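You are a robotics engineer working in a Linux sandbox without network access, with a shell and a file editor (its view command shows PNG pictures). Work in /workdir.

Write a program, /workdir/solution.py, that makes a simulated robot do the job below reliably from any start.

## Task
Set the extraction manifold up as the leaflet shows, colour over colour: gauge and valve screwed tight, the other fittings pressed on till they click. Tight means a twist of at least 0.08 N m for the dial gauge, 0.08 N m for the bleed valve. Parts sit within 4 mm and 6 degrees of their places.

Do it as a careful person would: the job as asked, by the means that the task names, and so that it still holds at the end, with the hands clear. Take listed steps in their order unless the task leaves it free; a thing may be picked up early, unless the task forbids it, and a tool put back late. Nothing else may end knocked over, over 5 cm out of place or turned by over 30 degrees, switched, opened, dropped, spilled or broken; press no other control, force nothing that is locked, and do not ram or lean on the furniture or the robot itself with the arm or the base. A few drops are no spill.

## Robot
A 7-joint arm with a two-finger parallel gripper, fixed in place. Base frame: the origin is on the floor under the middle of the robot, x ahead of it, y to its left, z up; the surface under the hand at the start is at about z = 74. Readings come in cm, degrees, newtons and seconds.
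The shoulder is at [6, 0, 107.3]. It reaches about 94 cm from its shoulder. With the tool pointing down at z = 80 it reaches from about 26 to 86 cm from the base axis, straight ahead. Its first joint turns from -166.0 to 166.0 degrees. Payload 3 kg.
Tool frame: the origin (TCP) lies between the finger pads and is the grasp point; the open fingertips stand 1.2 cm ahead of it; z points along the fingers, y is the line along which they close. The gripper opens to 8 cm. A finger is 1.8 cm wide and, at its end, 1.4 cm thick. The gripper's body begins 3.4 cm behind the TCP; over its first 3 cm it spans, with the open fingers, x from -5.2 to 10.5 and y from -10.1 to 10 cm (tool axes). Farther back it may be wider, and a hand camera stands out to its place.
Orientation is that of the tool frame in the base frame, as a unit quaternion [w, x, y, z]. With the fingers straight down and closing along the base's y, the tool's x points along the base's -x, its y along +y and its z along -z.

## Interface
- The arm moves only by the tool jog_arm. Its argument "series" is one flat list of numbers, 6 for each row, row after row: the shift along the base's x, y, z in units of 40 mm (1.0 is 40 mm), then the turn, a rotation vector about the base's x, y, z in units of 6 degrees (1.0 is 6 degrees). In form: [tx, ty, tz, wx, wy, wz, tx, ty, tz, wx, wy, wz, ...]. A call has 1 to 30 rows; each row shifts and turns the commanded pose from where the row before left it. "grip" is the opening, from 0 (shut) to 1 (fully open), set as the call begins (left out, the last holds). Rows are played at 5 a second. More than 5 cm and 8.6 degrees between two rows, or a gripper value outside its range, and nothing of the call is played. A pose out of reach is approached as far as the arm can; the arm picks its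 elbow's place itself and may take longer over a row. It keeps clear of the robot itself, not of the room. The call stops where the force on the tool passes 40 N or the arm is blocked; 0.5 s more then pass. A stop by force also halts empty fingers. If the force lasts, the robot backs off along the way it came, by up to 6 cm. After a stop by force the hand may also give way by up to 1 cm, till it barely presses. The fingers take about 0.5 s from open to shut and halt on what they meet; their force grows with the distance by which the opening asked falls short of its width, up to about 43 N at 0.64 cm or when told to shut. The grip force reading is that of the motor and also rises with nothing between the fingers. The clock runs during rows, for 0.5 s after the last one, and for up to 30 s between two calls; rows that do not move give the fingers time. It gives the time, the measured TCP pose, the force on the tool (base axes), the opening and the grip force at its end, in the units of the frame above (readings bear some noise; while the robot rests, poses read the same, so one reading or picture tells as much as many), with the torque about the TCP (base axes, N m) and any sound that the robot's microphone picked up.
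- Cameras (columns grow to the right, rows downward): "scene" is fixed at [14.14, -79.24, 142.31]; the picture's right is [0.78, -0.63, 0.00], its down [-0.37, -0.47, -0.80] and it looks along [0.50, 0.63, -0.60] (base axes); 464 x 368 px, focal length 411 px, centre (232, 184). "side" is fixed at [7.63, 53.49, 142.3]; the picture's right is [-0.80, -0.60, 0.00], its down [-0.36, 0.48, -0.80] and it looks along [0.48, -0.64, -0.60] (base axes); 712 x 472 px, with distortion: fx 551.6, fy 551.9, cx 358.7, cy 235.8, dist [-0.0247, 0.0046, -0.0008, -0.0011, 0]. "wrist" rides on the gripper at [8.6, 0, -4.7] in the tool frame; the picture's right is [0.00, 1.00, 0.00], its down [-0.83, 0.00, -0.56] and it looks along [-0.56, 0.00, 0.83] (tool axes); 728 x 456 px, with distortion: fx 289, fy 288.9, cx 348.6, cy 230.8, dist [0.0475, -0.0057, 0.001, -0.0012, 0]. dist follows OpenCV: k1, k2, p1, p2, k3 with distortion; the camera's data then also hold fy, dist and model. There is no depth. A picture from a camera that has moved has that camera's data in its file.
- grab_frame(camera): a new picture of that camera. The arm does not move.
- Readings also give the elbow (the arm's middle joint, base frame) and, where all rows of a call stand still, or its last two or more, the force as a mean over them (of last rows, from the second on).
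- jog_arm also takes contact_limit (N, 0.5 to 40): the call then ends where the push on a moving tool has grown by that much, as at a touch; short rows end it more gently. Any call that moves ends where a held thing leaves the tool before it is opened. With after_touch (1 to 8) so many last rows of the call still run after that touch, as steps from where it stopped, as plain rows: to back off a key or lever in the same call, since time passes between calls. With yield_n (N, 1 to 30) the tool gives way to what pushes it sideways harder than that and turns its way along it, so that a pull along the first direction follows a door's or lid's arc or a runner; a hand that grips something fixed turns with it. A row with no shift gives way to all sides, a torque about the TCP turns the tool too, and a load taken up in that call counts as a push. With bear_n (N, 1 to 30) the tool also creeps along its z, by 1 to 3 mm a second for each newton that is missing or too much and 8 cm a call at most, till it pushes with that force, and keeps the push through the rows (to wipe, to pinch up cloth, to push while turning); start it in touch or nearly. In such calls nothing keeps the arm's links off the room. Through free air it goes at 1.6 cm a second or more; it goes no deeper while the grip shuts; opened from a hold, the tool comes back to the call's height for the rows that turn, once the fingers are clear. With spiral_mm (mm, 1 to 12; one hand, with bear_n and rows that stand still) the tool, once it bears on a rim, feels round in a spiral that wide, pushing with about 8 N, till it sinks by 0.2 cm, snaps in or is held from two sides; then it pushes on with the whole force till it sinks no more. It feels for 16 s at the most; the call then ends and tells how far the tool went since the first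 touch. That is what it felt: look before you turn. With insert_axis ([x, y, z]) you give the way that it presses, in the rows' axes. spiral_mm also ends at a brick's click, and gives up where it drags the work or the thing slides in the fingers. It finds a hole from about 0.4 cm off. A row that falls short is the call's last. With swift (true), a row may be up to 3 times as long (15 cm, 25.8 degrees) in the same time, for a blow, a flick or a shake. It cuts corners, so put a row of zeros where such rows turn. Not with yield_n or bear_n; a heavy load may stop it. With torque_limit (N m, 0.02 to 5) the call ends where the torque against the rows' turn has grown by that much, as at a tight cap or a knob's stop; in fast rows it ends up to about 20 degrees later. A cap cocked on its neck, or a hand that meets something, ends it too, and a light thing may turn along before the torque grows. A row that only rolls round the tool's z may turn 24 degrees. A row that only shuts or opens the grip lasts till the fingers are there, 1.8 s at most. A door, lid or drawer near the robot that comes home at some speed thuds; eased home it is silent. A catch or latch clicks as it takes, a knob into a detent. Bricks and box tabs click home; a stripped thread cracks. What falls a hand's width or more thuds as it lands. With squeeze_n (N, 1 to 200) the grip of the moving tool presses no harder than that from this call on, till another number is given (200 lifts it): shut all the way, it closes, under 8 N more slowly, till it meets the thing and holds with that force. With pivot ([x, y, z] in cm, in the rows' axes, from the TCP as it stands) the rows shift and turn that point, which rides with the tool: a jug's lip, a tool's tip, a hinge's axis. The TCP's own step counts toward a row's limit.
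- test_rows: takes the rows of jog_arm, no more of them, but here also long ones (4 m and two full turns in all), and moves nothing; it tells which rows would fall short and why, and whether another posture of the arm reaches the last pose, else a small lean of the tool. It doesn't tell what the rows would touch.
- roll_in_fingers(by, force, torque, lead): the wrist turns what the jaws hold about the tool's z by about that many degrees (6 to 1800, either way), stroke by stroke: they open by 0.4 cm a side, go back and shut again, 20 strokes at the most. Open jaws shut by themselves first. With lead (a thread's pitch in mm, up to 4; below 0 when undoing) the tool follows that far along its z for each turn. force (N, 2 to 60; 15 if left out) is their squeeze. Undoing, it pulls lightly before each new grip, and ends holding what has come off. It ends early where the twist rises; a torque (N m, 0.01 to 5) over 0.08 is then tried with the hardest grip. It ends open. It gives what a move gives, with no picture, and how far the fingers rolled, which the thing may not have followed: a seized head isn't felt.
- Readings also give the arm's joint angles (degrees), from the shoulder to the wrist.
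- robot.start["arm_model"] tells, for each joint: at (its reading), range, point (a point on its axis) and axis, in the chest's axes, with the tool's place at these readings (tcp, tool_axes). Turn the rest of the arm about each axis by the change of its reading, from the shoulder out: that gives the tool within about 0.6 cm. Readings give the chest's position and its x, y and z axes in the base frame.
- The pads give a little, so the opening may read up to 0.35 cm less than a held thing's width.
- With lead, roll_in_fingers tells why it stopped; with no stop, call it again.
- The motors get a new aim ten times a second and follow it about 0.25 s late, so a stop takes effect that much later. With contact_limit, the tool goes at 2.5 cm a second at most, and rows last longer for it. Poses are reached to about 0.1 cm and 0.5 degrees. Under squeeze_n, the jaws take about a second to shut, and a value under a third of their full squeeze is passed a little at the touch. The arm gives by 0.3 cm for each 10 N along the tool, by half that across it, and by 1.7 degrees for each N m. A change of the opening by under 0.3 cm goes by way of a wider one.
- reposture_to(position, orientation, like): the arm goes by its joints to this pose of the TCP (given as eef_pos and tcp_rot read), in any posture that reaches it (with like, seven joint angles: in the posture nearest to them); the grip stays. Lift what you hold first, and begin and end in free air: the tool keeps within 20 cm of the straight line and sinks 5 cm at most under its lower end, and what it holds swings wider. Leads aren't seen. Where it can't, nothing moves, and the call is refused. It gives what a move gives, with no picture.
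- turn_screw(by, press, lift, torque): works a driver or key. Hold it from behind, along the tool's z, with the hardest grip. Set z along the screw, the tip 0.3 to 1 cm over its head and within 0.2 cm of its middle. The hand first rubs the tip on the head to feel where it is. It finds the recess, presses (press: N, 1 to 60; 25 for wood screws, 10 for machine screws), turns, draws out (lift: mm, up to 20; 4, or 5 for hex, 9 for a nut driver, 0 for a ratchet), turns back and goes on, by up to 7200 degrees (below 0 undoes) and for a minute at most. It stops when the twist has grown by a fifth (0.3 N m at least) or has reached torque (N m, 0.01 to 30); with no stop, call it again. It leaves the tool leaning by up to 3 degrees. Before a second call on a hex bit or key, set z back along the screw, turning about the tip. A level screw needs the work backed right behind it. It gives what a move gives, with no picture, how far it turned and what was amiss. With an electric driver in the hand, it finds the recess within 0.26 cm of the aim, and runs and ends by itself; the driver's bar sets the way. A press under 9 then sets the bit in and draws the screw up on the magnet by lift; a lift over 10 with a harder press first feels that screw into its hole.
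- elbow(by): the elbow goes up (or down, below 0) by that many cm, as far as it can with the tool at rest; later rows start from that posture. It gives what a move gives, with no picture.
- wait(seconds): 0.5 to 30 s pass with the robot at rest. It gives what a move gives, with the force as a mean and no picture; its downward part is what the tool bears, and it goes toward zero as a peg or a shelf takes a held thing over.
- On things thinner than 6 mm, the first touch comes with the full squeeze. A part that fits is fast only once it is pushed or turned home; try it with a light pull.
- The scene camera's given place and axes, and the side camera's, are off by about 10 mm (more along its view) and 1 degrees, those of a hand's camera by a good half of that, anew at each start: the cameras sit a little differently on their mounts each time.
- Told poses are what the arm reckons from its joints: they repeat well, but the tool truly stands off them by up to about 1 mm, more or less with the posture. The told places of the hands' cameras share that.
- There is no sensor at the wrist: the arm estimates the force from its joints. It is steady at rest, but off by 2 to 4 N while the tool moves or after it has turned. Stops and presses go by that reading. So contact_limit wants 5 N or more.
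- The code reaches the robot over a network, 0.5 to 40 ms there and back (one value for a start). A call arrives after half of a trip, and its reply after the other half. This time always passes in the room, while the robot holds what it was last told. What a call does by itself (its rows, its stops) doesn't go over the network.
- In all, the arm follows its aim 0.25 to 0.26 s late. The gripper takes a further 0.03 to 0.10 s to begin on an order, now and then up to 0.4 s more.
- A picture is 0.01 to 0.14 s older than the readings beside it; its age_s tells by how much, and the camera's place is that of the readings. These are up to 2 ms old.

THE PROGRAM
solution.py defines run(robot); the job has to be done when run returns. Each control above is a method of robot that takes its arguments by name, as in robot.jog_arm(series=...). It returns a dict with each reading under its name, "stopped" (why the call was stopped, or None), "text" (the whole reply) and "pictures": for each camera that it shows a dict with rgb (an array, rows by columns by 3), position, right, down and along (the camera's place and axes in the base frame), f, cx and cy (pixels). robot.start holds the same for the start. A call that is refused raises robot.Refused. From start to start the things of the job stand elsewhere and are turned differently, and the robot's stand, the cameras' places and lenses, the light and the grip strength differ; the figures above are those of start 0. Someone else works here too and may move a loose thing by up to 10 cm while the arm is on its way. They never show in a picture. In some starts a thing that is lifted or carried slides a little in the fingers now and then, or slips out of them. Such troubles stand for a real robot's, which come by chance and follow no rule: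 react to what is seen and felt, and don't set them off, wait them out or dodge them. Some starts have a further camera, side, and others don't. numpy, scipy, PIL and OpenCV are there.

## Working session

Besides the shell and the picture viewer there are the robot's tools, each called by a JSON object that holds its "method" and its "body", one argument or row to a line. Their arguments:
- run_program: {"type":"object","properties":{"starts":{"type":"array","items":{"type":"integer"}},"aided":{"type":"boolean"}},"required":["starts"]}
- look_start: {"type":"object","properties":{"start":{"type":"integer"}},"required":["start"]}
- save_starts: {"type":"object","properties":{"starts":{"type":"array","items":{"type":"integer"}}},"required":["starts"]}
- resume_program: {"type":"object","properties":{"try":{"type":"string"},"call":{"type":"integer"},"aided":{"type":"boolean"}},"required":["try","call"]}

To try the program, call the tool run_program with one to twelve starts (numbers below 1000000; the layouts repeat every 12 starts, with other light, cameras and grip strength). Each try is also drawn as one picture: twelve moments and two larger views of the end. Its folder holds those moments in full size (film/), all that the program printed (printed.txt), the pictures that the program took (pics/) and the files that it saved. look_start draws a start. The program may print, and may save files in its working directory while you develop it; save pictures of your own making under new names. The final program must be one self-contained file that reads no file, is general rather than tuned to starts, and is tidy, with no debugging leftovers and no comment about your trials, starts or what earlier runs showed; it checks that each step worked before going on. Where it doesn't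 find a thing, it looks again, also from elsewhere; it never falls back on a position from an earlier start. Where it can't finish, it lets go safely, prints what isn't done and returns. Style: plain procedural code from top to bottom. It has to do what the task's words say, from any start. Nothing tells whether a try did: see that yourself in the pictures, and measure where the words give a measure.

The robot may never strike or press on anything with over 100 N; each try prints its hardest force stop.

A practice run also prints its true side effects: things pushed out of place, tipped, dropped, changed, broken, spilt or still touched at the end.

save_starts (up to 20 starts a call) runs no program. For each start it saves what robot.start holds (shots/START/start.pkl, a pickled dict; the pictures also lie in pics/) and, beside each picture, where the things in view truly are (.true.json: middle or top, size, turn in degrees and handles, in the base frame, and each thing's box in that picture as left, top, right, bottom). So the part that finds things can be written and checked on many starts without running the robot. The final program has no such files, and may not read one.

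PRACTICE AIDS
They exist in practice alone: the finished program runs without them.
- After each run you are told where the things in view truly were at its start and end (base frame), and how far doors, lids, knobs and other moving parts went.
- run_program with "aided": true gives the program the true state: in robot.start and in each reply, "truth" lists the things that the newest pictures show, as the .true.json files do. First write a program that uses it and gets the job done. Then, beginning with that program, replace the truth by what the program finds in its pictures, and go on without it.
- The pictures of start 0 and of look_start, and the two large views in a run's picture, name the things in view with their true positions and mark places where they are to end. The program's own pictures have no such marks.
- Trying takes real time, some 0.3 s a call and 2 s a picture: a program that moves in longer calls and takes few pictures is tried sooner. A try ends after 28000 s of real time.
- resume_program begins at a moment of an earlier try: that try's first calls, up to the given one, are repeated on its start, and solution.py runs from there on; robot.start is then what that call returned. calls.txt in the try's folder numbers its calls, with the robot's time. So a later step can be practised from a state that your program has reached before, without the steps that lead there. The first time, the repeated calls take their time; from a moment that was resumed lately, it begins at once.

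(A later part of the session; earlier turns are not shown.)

```bash
cd /workdir && cat src/a_head.py src/b_models.py src/g_look.py
```

```text
"""Sets up the extraction manifold as its leaflet shows.

Lengths are in cm and angles in degrees. Every thing is described by a few boxes and
upright cylinders, whose outlines are fitted to the pictures of the wrist camera.
"""
from itertools import chain, product
from types import SimpleNamespace as Record

import cv2
import numpy as np
from scipy.linalg import block_diag
from scipy.ndimage import distance_transform_edt
from scipy.optimize import linear_sum_assignment
from scipy.spatial.transform import Rotation

# ---------------------------------------------------------------- what the things look like

PAINT = dict(table=(92, 97, 100), white=(185, 185, 176), red=(160, 36, 32), yellow=(160, 130, 22),
             green=(32, 110, 55), blue=(40, 82, 165), brass=(125, 90, 18), grey=(105, 110, 116),
             black=(36, 36, 37), shade=(60, 62, 58), steel=(112, 114, 118), tray=(106, 111, 116),
             label=(170, 145, 25), colour=(100, 100, 70), vague=(0, 0, 0), glass=(0, 0, 0))
PAINTS = list(PAINT)  # glass hides nothing; edges that border on something vague are not used
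RGB = np.array(list(PAINT.values()), float)
COLOURS = ("red", "yellow", "green", "blue")


def box(x, y, z0, z1, length, width, paint, fit=1):
    """An upright box. With fit=0 it hides things and is in the way, but its edges are not looked for."""
    return [0, x, y, z0, z1, length / 2, width / 2, PAINTS.index(paint), fit]


def rod(x, y, z0, z1, diameter, paint, fit=1):
    return [1, x, y, z0, z1, diameter / 2, diameter / 2, PAINTS.index(paint), fit]


def spot(x, y, z, diameter, paint, fit=1):
    return rod(x, y, z, z + 0.01, diameter, paint, fit)


def frame(z0, z1, length, width, bar, paint, fit=1):
    return ([box(0, j * (width - bar) / 2, z0, z1, length, bar, paint, fit) for j in (-1, 1)]
            + [box(i * (length - bar) / 2, 0, z0, z1, bar, width - 2 * bar, paint, fit) for i in (-1, 1)])


# A thing's x runs along its length, to the right as the leaflet shows it; y points to its back.
ROW_Y = -2.0
ROW_X = dict(zip(COLOURS, (-4.8, -1.6, 1.6, 4.8)))
CORNERS = ((-1, -1), (1, -1), (1, 1), (-1, 1))

TANK = frame(0, 11.4, 21.0, 10.5, 0.85, "glass", 0) + [box(5.5, -5.26, 1.8, 3.0, 6.95, 0.02, "label")]
TANK += [spot(8.8 * i, 3.6 * j, 0.04, 1.44, "black") for i, j in CORNERS]

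RACK = [box(0, 0, 0, 0.3, 18.7, 8.2, "white"), box(0, -0.08, 4.2, 4.65, 16.0, 7.0, "white"),
        box(0, -2, 0.4, 1.1, 13.0, 2.8, "white", 0), box(0, 1.35, 4.65, 9.75, 4.4, 0.9, "white", 0)]
RACK += [rod(7.3 * i, 2.8 * j, 0.4, 4.2, 0.8, "white", 0) for i, j in CORNERS]
RACK += [spot(x, -0.38, 4.68, 0.95, c) for c, x in ROW_X.items()]
RACK += [spot(x, ROW_Y, 4.65, 1.75, "shade") for x in ROW_X.values()]

GASKET = frame(0.6, 1.05, 21.8, 11.3, 1.3, "black") + frame(0, 0.6, 21.8, 11.3, 0.3, "black")
LYING_GASKET = GASKET[:4] + frame(0, 0.6, 21.8, 11.3, 0.3, "black", 0) + frame(0, 0.01, 22.3, 11.8, 1.75, "vague", 0)

LID = [box(0, 0, 2.65, 3.77, 21.38, 10.88, "white"), box(-1.1, 1.0, 3.8, 6.0, 3.2, 1.0, "white", 0)]
LID += [rod(8.9 * i, 3.65 * j, 0, 2.6, 0.9, "white", 0) for i, j in CORNERS]
LID += [spot(x, -4.2, 3.81, 0.95, c) for c, x in ROW_X.items()]
LID += [rod(x, ROW_Y, 3.8, 4.6, 1.41, c) for c, x in ROW_X.items()]
LID += [rod(x, ROW_Y, 3.8, 4.6, 1.41, "grey") for x in (-8.0, 8.0)]
LID += [rod(-7.2, 2.8, 3.8, 4.6, 1.85, "brass"), rod(3.4, 2.8, 3.8, 4.6, 1.65, "brass"),
        rod(8.4, 2.8, 3.8, 4.6, 1.55, "brass")]
LID_SEAT = (0, 0, -1.6)

TRAY = [box(0, 0, 0, 2.0, 21.6, 10.0, "tray"), box(0, 0, 0, 0.01, 22.1, 10.5, "vague", 0)]
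TRAY += [spot(x, -2.7, 2.0, 0.5, "black") for x in (-8.8, -4.4, 0, 4.4, 8.8)]
TRAY += [spot(x, 2.7, 2.0, width, "black") for x, width in ((-7.8, 1.0), (0, 0.8), (4.4, 0.7), (8.8, 0.5))]
STAND = [box(0, 0, 0, 3.1, 18.05, 9.05, "tray"), box(0, 0, 0, 0.01, 18.55, 9.55, "vague", 0)]
STAND += [spot(x, y, 3.1, 1.75, "black") for x in (-6.6, -2.2, 2.2, 6.6) for y in (-2.4, 2.4)]
LEAFLET = [box(0, 0.1, 0, 30.0, 42.0, 0.2, "white")]
LEAFLET_LEAN = 28

# The small parts have their origin at their lower tip.
GAUGE = [rod(0, 0, 0, 1.8, 1.0, "brass", 0), rod(0, 0, 1.77, 3.75, 4.07, "black"), spot(0, 0, 3.8, 3.7, "white")]
VALVE = [rod(0, 0, 0, 0.8, 0.7, "brass", 0), rod(0, 0, 0.8, 2.1, 1.25, "brass"), rod(0, 0, 2.1, 3.3, 2.4, "brass")]
NIPPLE = [rod(0, 0, 0, 0.7, 0.55, "brass"), rod(0, 0, 0.7, 2.1, 1.4, "steel"), rod(0, 0, 2.1, 4.3, 0.8, "steel")]
STOPPER = [rod(0, 0, 0, 0.7, 0.4, "black"), rod(0, 0, 0.7, 2.3, 1.22, "black")]


def stopcock(colour):
    plug = [box(0, -0.22, 1.98 - h, 1.98 + h, width, 1.88, colour, 0) for width, h in ((0.82, 0.22), (0.5, 0.4))]
    return [rod(0, 0, 0, 0.7, 0.4, "steel", 0), rod(0, 0, 0.7, 2.98, 1.15, "steel", 0),
            rod(0, 0, 2.98, 3.79, 1.18, colour), box(0, -1.36, 1.02, 2.95, 0.4, 0.56, colour)] + plug


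def tube(colour):
    return [rod(0, 0, 6.32, 7.92, 1.6, colour), spot(0, 0, 7.92, 1.6, "shade", 0),
            rod(0, 0, 0, 8.6, 1.6, "glass", 0), spot(0, 0, 4.4, 2.2, "vague", 0)]


def cartridge(colour):
    return [rod(0, 0, 0, 0.8, 0.4, "white"), rod(0, 0, 0.8, 4.57, 1.5, "white"), rod(0, 0, 4.57, 6.14, 1.5, colour),
            rod(0, 0, 6.14, 6.8, 1.5, "white"), rod(0, 0, 6.8, 7.0, 2.1, "white")]


# ---------------------------------------------------------------- finding things

ON_BENCH = (1, 1, 0.1, 0.15, 0.15, 4)
IN_SLOT = (0.3, 0.3, 0.05, 2, 2, 3)
BORNE_OUT, FAINT = 0.45, 0.2
OUTLOOKS = [pose((x, y, z), DOWN) for x, y, z in
            ((46, -24, 105), (62, -24, 105), (60, 12, 105), (40, 6, 104), (34, -34, 104), (48, -6, 112))]


def look():
    picture = arm.robot.grab_frame(camera="wrist")["pictures"]["wrist"]
    view = make_view(picture, arm.pose, arm.opening)
    if arm.held:
        arm.held.pose = tool_of(view) @ arm.hold
    return view


def look_from(tool, **options):
    travel(within_reach(tool), **options)
    return look()


def look_down_from(tool, **options):
    untwist()
    return look_from(above_all(tool), **options)


def riders(thing):
    """Everything that rests on or in the thing, directly or not."""
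    direct = [other for other in world.things if other.base is thing]
    return direct + [rider for other in direct for rider in riders(other)]


def base_of(thing):
    return base_of(thing.base) if thing.base else thing


def put(thing, where):
    """Gives the thing a new pose; what rests on it goes along."""
    shift = where if thing.pose is None else where @ inverse(thing.pose)
    for rider in riders(thing):
        rider.pose = where @ rider.slot if rider.pose is None else shift @ rider.pose
    thing.pose = where


def contents(thing):
    """The parts that stand in a tray or stand: they say more about its place than its own grey edges."""
    return riders(thing) if thing.name in ("tray", "stand") else []


def solids_of(thing):
    if thing.name == "gasket" and thing.base is None and thing is not arm.held:
        return np.array(LYING_GASKET)  # its lower edges are lost in its shadow
    if thing.astray:
        return bare(thing, None).solids
    rows = [thing.solids]
    for part in contents(thing):
        rows.append(part.solids + np.r_[0, part.slot[:3, 3], part.slot[2, 3], 0, 0, 0, 0])
        if part.name.endswith("cartridge"):  # it leans in its hole
            rows[-1][:, 8] = 0
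    return np.vstack(rows)


def colour_share(part, view, where):
    """How much the picture shows the part's colour, if the part were at this pose."""
    _, x, y, z0, z1, radius, _, paint, _ = next(s for s in part.solids if PAINTS[int(s[7])] in COLOURS)
    points = block((x - radius / 2, x + radius / 2), (y - radius / 2, y + radius / 2), (z0, z1), 0.3)
    return sample(likeness(view, PAINTS[int(paint)]), pixels_of(view, apply(where, points))[None]).mean()


def sort_by_colour(thing, view, where):
    """Reads from the picture which colour stands in which slot of a tray or stand at this pose."""
    for kind in ("stopcock", "tube", "cartridge"):
        parts = [part for part in contents(thing) if part.name.endswith(kind)]
        slots = [part.slot for part in parts]
        shares = [colour_share(part, view, where @ slot) for part in parts for slot in slots]
        shares = np.reshape(shares, (len(parts), len(parts))) + 0.1 * np.eye(len(parts))
        for i, j in zip(*linear_sum_assignment(-shares)):
            if i != j:
                parts[i].slot, parts[i].pose = slots[j], None if thing.pose is None else thing.pose @ slots[j]


def fitted(thing, view, where, slack=None, reaches=(10, 6, 4, 3, 2)):
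    """The thing's pose near where, as the picture shows it, and how well the picture bears that out."""
    trial = make_thing(thing.name, solids_of(thing), where, thing.slack if slack is None else slack)
    groups = fit([trial], [view], others(thing, *contents(thing)), reaches)
    return trial.pose, support_of(groups[0]) if groups else 0


def seen(thing, view, slack=None, least=BORNE_OUT):
    """Tells whether the picture shows the thing about where it is expected, and refines its pose."""
    where, support = fitted(thing, view, thing.pose, slack)
    if support > BORNE_OUT:
        put(thing, where)
    return support > least


def area_in(view):
    """Two corners of the part of the bench that the picture shows."""
    camera = camera_of(view)
    ahead = camera[:2, 3] + 22 * camera[:2, 2] / max(np.linalg.norm(camera[:2, 2]), 0.3)
    return np.maximum(ahead - 36, (24, -60)), np.minimum(ahead + 36, (100, 45))


def candidates(thing, view):
    """The places in the picture where the thing may stand, facing the robot more or less, the likeliest first."""
    level = world.level if thing.base is None else thing.pose[2, 3]
    mask = uncovered(view, [fingers_in(view)] + others(base_of(thing), *riders(base_of(thing))))
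    solids = solids_of(thing).copy()
    if contents(thing):
        solids[np.isin(solids[:, 7], [PAINTS.index(c) for c in COLOURS]), 7] = PAINTS.index("colour")
    marks = marks_of([make_thing(thing.name, solids, thing.lean)])
    found = search(view, marks, level, area_in(view), range(-165, -14, 3), mask)
    found = [where @ thing.lean for score, where in found if score > 0.2]
    return [where for where in found if sample(mask, pixels_of(view, apply(where, solids[:, 1:4]))[None]).mean() > 0.75]


def spotted(thing, view):
    """Searches the whole picture for the thing. What it rests on is taken to have moved with it."""
    fits, places = [], candidates(thing, view)
    enough = 0.72 if thing.name == "tank" else 0.55  # two of the tank's feet alone also fit a place beside it
    if contents(thing):  # the rows look much the same when shifted by one slot
        places += [where @ pose((shift, 0, 0)) for where in places[:1] for shift in (-4.4, 4.4)]
    for where in places:
        sort_by_colour(thing, view, where)
        fits.append(fitted(thing, view, where))
    if not contents(thing):  # edges alone may take a shadow for a side
        fits = [result for result in fits if result[1] > enough][:1]
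    where, support = max(fits, key=lambda result: result[1], default=(None, 0))
    if support > enough:
        base = base_of(thing)
        sort_by_colour(thing, view, where)
        put(base, where if base is thing else where @ inverse(thing.pose) @ base.pose)
    return support > enough


def views_round(point):
    """Pictures of the bench from one place after another, beginning near the point."""
    for outlook in sorted(OUTLOOKS, key=lambda m: np.linalg.norm(m[:2, 3] + (12, 0) - point[:2])):
        yield look_down_from(outlook)


def search_bench(thing):
    for view in views_round(OUTLOOKS[0][:2, 3] + (12, 0) if thing.pose is None else thing.pose[:3, 3]):
        if spotted(thing, view):
            return view
    raise Trouble(f"the {thing.name} is nowhere to be seen")


def stays(thing, view):
    """Finds a big thing anew, from elsewhere if need be. Tells whether it is still where it was."""
    before = thing.pose
    if not (seen(thing, view) or spotted(thing, view)):
        search_bench(thing)
    return close(before, thing.pose, 0.8, 4)


def aimed_at(point, yaw, lean, distance):
    """The tool pose, in a thing's frame, from which the camera looks at this point."""
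    camera = hand_pose((0, 0, 0), yaw, lean) @ MOUNT
    return hand_pose(np.subtract(point, camera[:3, 3] + distance * camera[:3, 2]), yaw, lean)


def calibrated(lid):
    """Finds where the camera really sits on the hand, from pictures of the lid taken from several sides."""
    rig.correction, lid.slack = np.eye(4), (2, 2, 2, 2, 2, 4)
    views = [search_bench(lid)]
    start = lid.pose = flat_pose(*lid.pose[:2, 3], world.level, yaw_of(lid.pose))
    lid.slack = (2, 2, 0.5, 0.3, 0.3, 4)
    fit([lid], views, reaches=(16, 10, 6, 3), calibrate=True)
    for yaw, lean, distance in ((0, 0, 26), (-55, 12, 23), (0, 22, 25), (55, -5, 21), (100, -20, 21), (90, 15, 23)):
        view = look_from(start @ aimed_at((0, -1, 3.8), yaw, lean, distance))
        where, support = fitted(lid, view, lid.pose, (1, 1, 1, 1, 1, 2), (16, 10, 6, 3, 2))
        if support < BORNE_OUT:
            return False
        view.offset = inverse(camera_of(view)) @ lid.pose @ inverse(where) @ camera_of(view)
        views.append(view)
        fit([lid], views, reaches=(3, 2), calibrate=True)
    if any(np.linalg.norm(view.offset[:3, 3]) > 0.15 for view in views):
        return False
    rig.mount = MOUNT @ step_pose(np.mean([difference(MOUNT, view.mount) for view in views], 0))
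    lid.slack, world.level = ON_BENCH, lid.pose[2, 3]
    return True


def survey(lid):
    """Calibrates the camera and finds everything that stands on the bench."""
    if not any(calibrated(lid) for _ in range(3)):
        raise Trouble("the camera could not be calibrated")
    for outlook in OUTLOOKS[1:4] + OUTLOOKS:
        missing = [thing for thing in world.things if thing.pose is None and thing.base is None]
        if not missing:
            return
        view = look_from(outlook)
        for thing in missing:
            spotted(thing, view)
    missing = [thing.name for thing in world.things if thing.pose is None and thing.base is None]
    if missing:
        raise Trouble(f"not found: {', '.join(missing)}")
```

```bash
cd /workdir && python3 - <<'E'
import cv2,numpy as np
d='runs/069_start7011/pics/'
n=['166','172','178','188','190','194']
ims=[]
for k in ['159','162','164','166','172','178','188','190','194']:
    im=cv2.imread(d+k+'_wrist.png'); im=cv2.resize(im,(546,342)); cv2.putText(im,k,(5,20),0,0.7,(0,255,255),2); ims.append(im)
cv2.imwrite('o3.png',np.vstack([np.hstack(ims[i:i+3]) for i in (0,3,6)]))
E
```

```text
(no output)
```

View /workdir/o3.png

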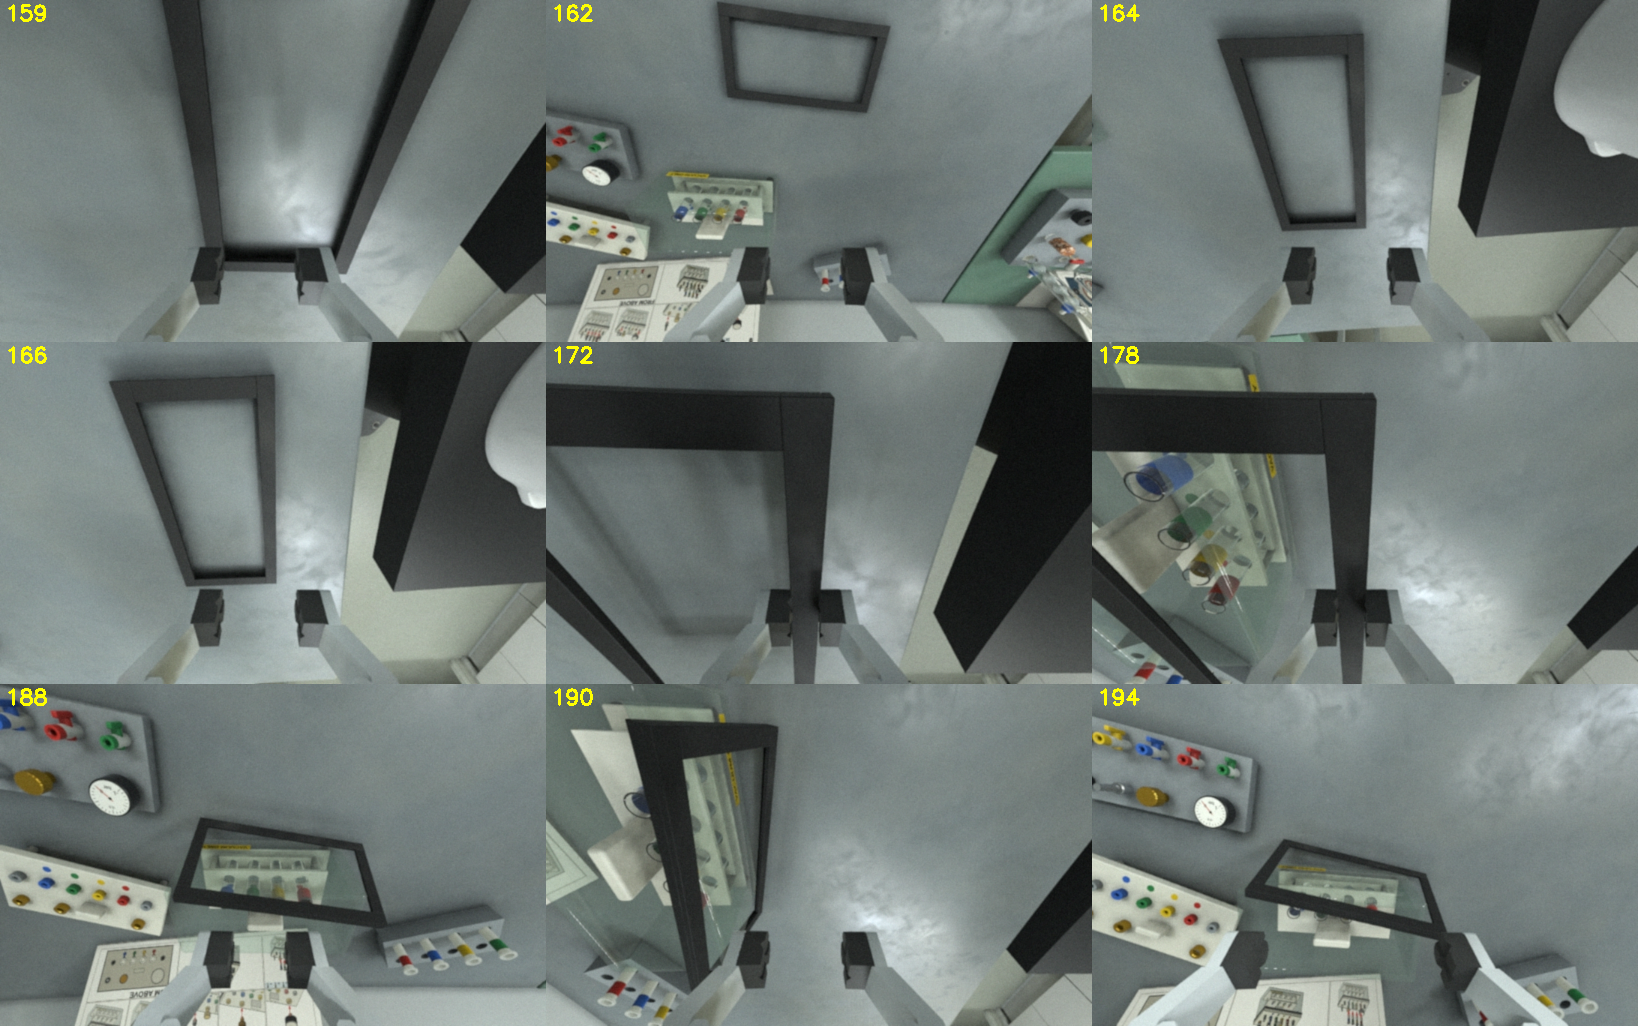

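```bash
cd /workdir && sed -n 280,372p src/h_job.py; cat src/f_arm.py
```

```text
def close_on(step, grasp):
    """Shuts the fingers on the part, and returns the grasp as it has come out."""
    part, target = step.part, rest_of(step) @ grasp.pose
    step.misses.append(target)
    travel(short_of(step, grasp, HOVER - 1))
    touched = move(target, pace=0.35, contact_limit=10)
    if touched and arm.pose[2, 3] > target[2, 3] + 0.2 or not close(arm.pose, target, 0.35, 2):
        raise Trouble(f"the fingers did not get round the {part.name}")
    if arm.pose[2, 3] > target[2, 3] + 0.12:  # a finger rests on something, and would drop as it shuts
        move(raised(arm.pose, 0.03))
    lag = step_pose(difference(target, arm.pose) * (1, 0, 1, 0, 1, 0))
    set_fingers(0, step.squeeze if grasp.firm or step.big else 10)
    width = arm.opening
    if step.lever and grasp.firm and not stands(step) and abs(width - 1.1) < 0.15:  # it lies with its lever up
        middle = part.pose @ pose((*step.point[:2], 0))
        part.pose = min(spun(middle, 90), spun(middle, -90), key=lambda m: m[2, 1])
        grasp = Record(pose=inverse(part.pose) @ target, width=width, firm=True)
    if not (grasp.width - 0.25 if grasp.firm else 0.5) < width < grasp.width + 0.25:
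        set_fingers(grasp.width + step.play[0])
        if not step.big and width < 0.5:
            find_stray(part)
        raise Trouble(f"the fingers closed to {width} cm, which is not the {part.name}")
    step.misses.pop()
    return Record(pose=grasp.pose @ lag, width=width, firm=grasp.firm)


def pick(step, grasp):
    part, clear = step.part, short_of(step, grasp, 3)
    grasp = close_on(step, grasp)
    arm.held, arm.width, arm.hold, arm.source = part, grasp.width, inverse(grasp.pose), (part.base, part.pose)
    arm.firm, part.base, part.astray = grasp.firm, None, part.astray and slanted(grasp.pose)
    if "snap" in arm.told:
        raise Trouble(f"the {part.name} clicked home as the fingers took it")
    move(clear, pace=1.5)
    check_hold(step, look())


def check_hold(step, view):
    """Measures how the part sits in the fingers: it may have slid, swivelled or twisted between them.
    On a small part, slight changes are the picture's own error."""
    part, tool = arm.held, tool_of(view)
    if step.lever and not slanted(inverse(arm.hold)):
        guesses = part.pose, lever_pose(part, view, ALL_ROUND[:7], (0, 0.4, 0.8, 1.2))
        slack = slack_about(pose((0, 0.42, -2.2)), (0.06, 0.1, 0.3, 3, 1, 20))  # it can rock on the end of its plug
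        fits = [fitted(part, view, guess, slack) for guess in guesses]
        turned = fits[int(fits[1][1] > fits[0][1] + 0.1)][0]
        if abs(difference(part.pose, turned)[5]) > 4.7:
            part.pose, arm.hold, arm.width = turned, inverse(tool) @ turned, arm.opening
    square = pose(rot=turn("y", np.degrees(np.arctan2(-arm.hold[0, 2], -arm.hold[2, 2]))))
    hold = inverse(square) @ arm.hold
    slack = slack_about(hold, (0.3, 0.05, 0.2, 0.5, 4, 3) if step.big else (0.06, 0.1, 0.4, 0.05, 2, 1))
    where, support = fitted(part, view, part.pose, slack)
    if support < 0.55:
        for slide in 0.5, 1.0, -0.5:
            other, better = fitted(part, view, part.pose @ pose((0, 0, -slide)), slack)
            if better > max(support + 0.2, 0.6):
                where, support = other, better
    if support > BORNE_OUT:
        change = difference(np.eye(4), inverse(tool @ square) @ where @ inverse(hold))
        if not step.big:
            change[abs(change) < (0.2, np.inf, 0.17, np.inf, 3, np.inf)] = 0
        arm.hold = square @ step_pose(change) @ hold
        part.pose = tool @ arm.hold


# ---------------------------------------------------------------- bringing it to its place

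def landmark_of(step):
    """What shows best where the seat is. The tank is of glass, but the rack fits closely in it."""
    return next((rider for rider in riders(step.holder) if rider.name == "rack"), step.holder)


def bring(step):
    """Holds the part just above its seat, and returns the seat as a close picture shows it.
    A big part hides its seat, which was looked at before it was picked up."""
    arrived = np.linalg.norm(arm.held.pose[:2, 3] - seat_of(step)[:2, 3]) < 1
    if not arrived:
        move(raised(arm.aim, 5), pace=2.5)
    for _ in range(4):
        aslant, spin = slanted(inverse(arm.hold)), best_spin(step, inverse(arm.hold), arm.width)[0]
        above = aloft(seat_of(step) @ hand_pose(step.point) if aslant else seat_of(step, spin) @ inverse(arm.hold))
        if not (arrived or step.big or stays(landmark_of(step), look_from(above))):
            continue
        view = look_from(raised(seat_of(step, spin) @ inverse(arm.hold), step.depth + 1.2))
        check_hold(step, view)
        if step.big or aslant or stays(landmark_of(step), view):
            return seat_of(step, spin)
        arrived = False
    raise Trouble(f"the {step.holder.name} does not stay in one place")


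# ---------------------------------------------------------------- moving the arm

SHOULDER = np.array([6.0, 0.0, 107.3])
ELBOW_UP = [0, -35, 0, 150, 0, 65, 0]
REST = [[0.0] * 6]
arm = Record(robot=None, pose=None, aim=None, opening=8.0, joints=None, told="",
             held=None, hold=None, width=0.0, firm=True, source=None)
world = Record(things=[], level=74.0, slid=0.0)


class Trouble(Exception):
    """A step did not go as it should."""


def note(reply):
    w, x, y, z = reply["tcp_rot"]
    arm.pose = pose(reply["eef_pos"], Rotation.from_quat([x, y, z, w]).as_matrix())
    arm.opening, arm.joints = reply["grip_width"], reply["joint angles"]
    arm.told += reply.get("text", "")
    if arm.held:
        arm.held.pose = arm.pose @ arm.hold
    return reply


def rows_between(a, b, pace):
    shift = b[:3, 3] - a[:3, 3]
    twist = Rotation.from_matrix(b[:3, :3] @ a[:3, :3].T).as_rotvec(degrees=True)
    n = int(max(1, np.ceil(np.linalg.norm(shift) / pace), np.ceil(np.linalg.norm(twist) / 7)))
    return [[*shift / 4 / n, *twist / 6 / n]] * n


def move(*targets, pace=4.0, **options):
    """Moves the tool through the poses, pace cm a row. Tells whether a contact limit ended the move."""
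    rows = sum((rows_between(a, b, pace) + REST for a, b in zip((arm.aim,) + targets, targets)), [])
    stopped = None
    while rows and not stopped:
        stopped = note(arm.robot.jog_arm(series=np.ravel(rows[:30]).tolist(), **options))["stopped"]
        rows = rows[30:]
    lag = difference(targets[-1], arm.pose)
    if stopped or np.linalg.norm(lag[:3]) > 1:
        arm.aim = arm.pose
    else:
        arm.aim = targets[-1] @ step_pose(lag * (0 if "contact_limit" in options else 0.3))
    if arm.held and arm.opening < 0.5:  # the search for it begins below the hand and where it came from
        part, arm.held = arm.held, None
        part.near, (part.base, part.pose) = np.r_[part.pose[:2, 3], world.level], arm.source
        raise Trouble(f"the {part.name} slipped out of the fingers")
    if stopped and "contact_limit" not in options:
        raise Trouble(f"the arm was {stopped}")
    return bool(stopped)


def set_fingers(opening, squeeze=200):
    note(arm.robot.jog_arm(series=REST[0] * 2, grip=opening / 8, squeeze_n=squeeze))


def hand_pose(point, yaw=0, lean=0):
    """A tool pose in a thing's frame. At yaw 0 the camera is at the thing's front and the fingers close
    along its length; lean lowers the camera's side."""
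    return pose(point, turn("z", 90 + yaw) @ turn("y", -lean) @ DOWN)


def heading(tool):
    """The hand's turn about the vertical; 0 with its camera toward the robot."""
    turned = np.arctan2(-tool[0, 1], tool[1, 1]) - np.arctan2(tool[1, 3], tool[0, 3])
    return wrap(np.degrees(turned) - 45) + 45


def wrist_of(tool):
    """The point where the axes of the wrist meet."""
    inward = np.cross((-tool[1, 3], tool[0, 3], 0), tool[:3, 2])
    return tool[:3, 3] - 20.7 * tool[:3, 2] + 8.8 * inward / np.linalg.norm(inward)


def overreach(tool):
    """By how much the wrist would be too far from the shoulder."""
    return np.linalg.norm(wrist_of(tool) - SHOULDER) - 70.8


def within_reach(tool):
    """The pose, drawn toward the robot as far as need be."""
    while overreach(tool) > 0 and np.hypot(*tool[:2, 3]) > 40:
        tool = pose(np.r_[-0.5 * tool[:2, 3] / np.hypot(*tool[:2, 3]), 0]) @ tool
    return tool


def block(x, y, z, step):
    axes = [np.linspace(low, high, int(np.ceil((high - low) / step)) + 1) for low, high in (x, y, z)]
    return np.stack(np.meshgrid(*axes), -1).reshape(-1, 3)


HAND = np.vstack([block((-5.2, 3.4), (-10.1, 10.1), (-11, -3.4), 1.1), block((3.4, 10.6), (-3, 3), (-11, -3.4), 1.1),
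                  block((-7, 7), (-7, 7), (-27, -11), 3.5)])


def finger_points(opening):
    half = opening / 2
    finger = np.vstack([block((-0.9, 0.9), (half, half + 1.4), (0, 1.2), 0.45),
                        block((-1, 1), (half, half + 1.7), (-1, -0.4), 0.5),
                        block((-1.1, 1.1), (half + 0.3, half + 2.6), (-3.4, -1.6), 0.6)])
    return np.vstack([finger, finger * (1, -1, 1)])


def gap(points, things):
    """The smallest distance from the points to one of the things."""
    least = 30
    for thing in things:
        p, s = apply(inverse(thing.pose), points)[:, None], thing.solids
        size = np.max(np.hypot(abs(s[:, 1]) + s[:, 5], abs(s[:, 2]) + s[:, 6]) + s[:, 4])
        p = p[np.linalg.norm(p[:, 0], axis=1) < size + least]
        if len(p):
            dx, dy = abs(p[..., 0] - s[:, 1]), abs(p[..., 1] - s[:, 2])
            side = np.where(s[:, 0] == 1, np.hypot(dx, dy) - s[:, 5], np.maximum(dx - s[:, 5], dy - s[:, 6]))
            least = min(least, np.maximum(side, np.maximum(s[:, 3] - p[..., 2], p[..., 2] - s[:, 4])).min())
    return least


def others(*left_out):
    return [thing for thing in world.things if thing.pose is not None and all(thing is not x for x in left_out)]


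def clearance(points, part):
    """The smallest distance from the points to the bench or to anything on it but the part."""
    return min(points[:, 2].min() - world.level, gap(points, others(part)))


def room_at(tool, opening, part):
    """How much room there is to spare with the tool at this pose: below 0 it is too tight or too far."""
    if not -130 < heading(tool) < 215:
        return -20
    reach = -max(overreach(tool), overreach(raised(tool, 9)))
    if reach < -0.5:
        return 3 * reach
    return min(3 * reach, clearance(apply(tool, HAND), part) - 0.8, clearance(wrist_of(tool)[None], part) - 8,
               clearance(apply(tool, finger_points(opening)), part))


def aloft(tool):
    """The pose at the height where the hand and what it holds pass over everything on the bench."""
    points = np.vstack([HAND, finger_points(8)])
    if arm.held:
        points = np.vstack([points, *corners_of(make_thing("load", arm.held.solids, arm.hold))])
    tops = [corners_of(thing)[..., 2].max() for thing in others(arm.held) if thing.name != "leaflet"]
    top = max(tops + [world.level + 11.5])
    return raised(tool, top + 2.5 - apply(tool, points)[:, 2].min())


def above_all(tool):
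    return raised(tool, max(0, aloft(tool)[2, 3] - tool[2, 3]))


def approach(target, **options):
    if move(target, pace=2.5, contact_limit=15, **options):
        raise Trouble("the hand met something on its way")


def travel(target, **options):
    """Goes to the target over the top of everything. A new opening of the fingers waits till they are up."""
    height = max(aloft(arm.aim)[2, 3], aloft(target)[2, 3])
    start, end = (within_reach(raised(m, max(0, height - m[2, 3]))) for m in (arm.aim, target))
    if np.linalg.norm(start[:2, 3] - end[:2, 3]) < 1 and np.linalg.norm(difference(arm.aim, target)[3:]) < 8:
        approach(target, **options)
        return
    swing = heading(end) - heading(start)
    halfway = pose((start[:3, 3] + end[:3, 3]) / 2, turn("z", swing / 2) @ start[:3, :3])
    if options and start[2, 3] > arm.aim[2, 3] + 0.1:
        move(start)
    move(*[start] * int(start[2, 3] > arm.aim[2, 3] + 0.3), *[halfway] * int(abs(swing) > 130), end, **options)
    if not close(arm.aim, end, 1, 5):  # a row that falls short ends the call
        approach(end)
    if np.linalg.norm(end[:3, 3] - target[:3, 3]) > 0.05:
        approach(target)


def untwist():
    """The arm picks its own posture, and where it is nearly straight the shoulder or the wrist may turn half round.
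    Going on from there, it would meet the end of its range. So it goes back to a plain posture, elbow up."""
    if (abs(arm.joints[2]) > 65 or abs(arm.joints[4]) > 100) and arm.held is None:
        spot = raised(above_all(pose((42, 0, 105), DOWN)), 5)
        travel(spot)
        try:
            note(arm.robot.reposture_to(position=spot[:3, 3].tolist(), orientation=[0, 0, 1, 0], like=ELBOW_UP))
        except arm.robot.Refused:
            note(arm.robot.elbow(by=30))
        arm.aim = arm.pose
```

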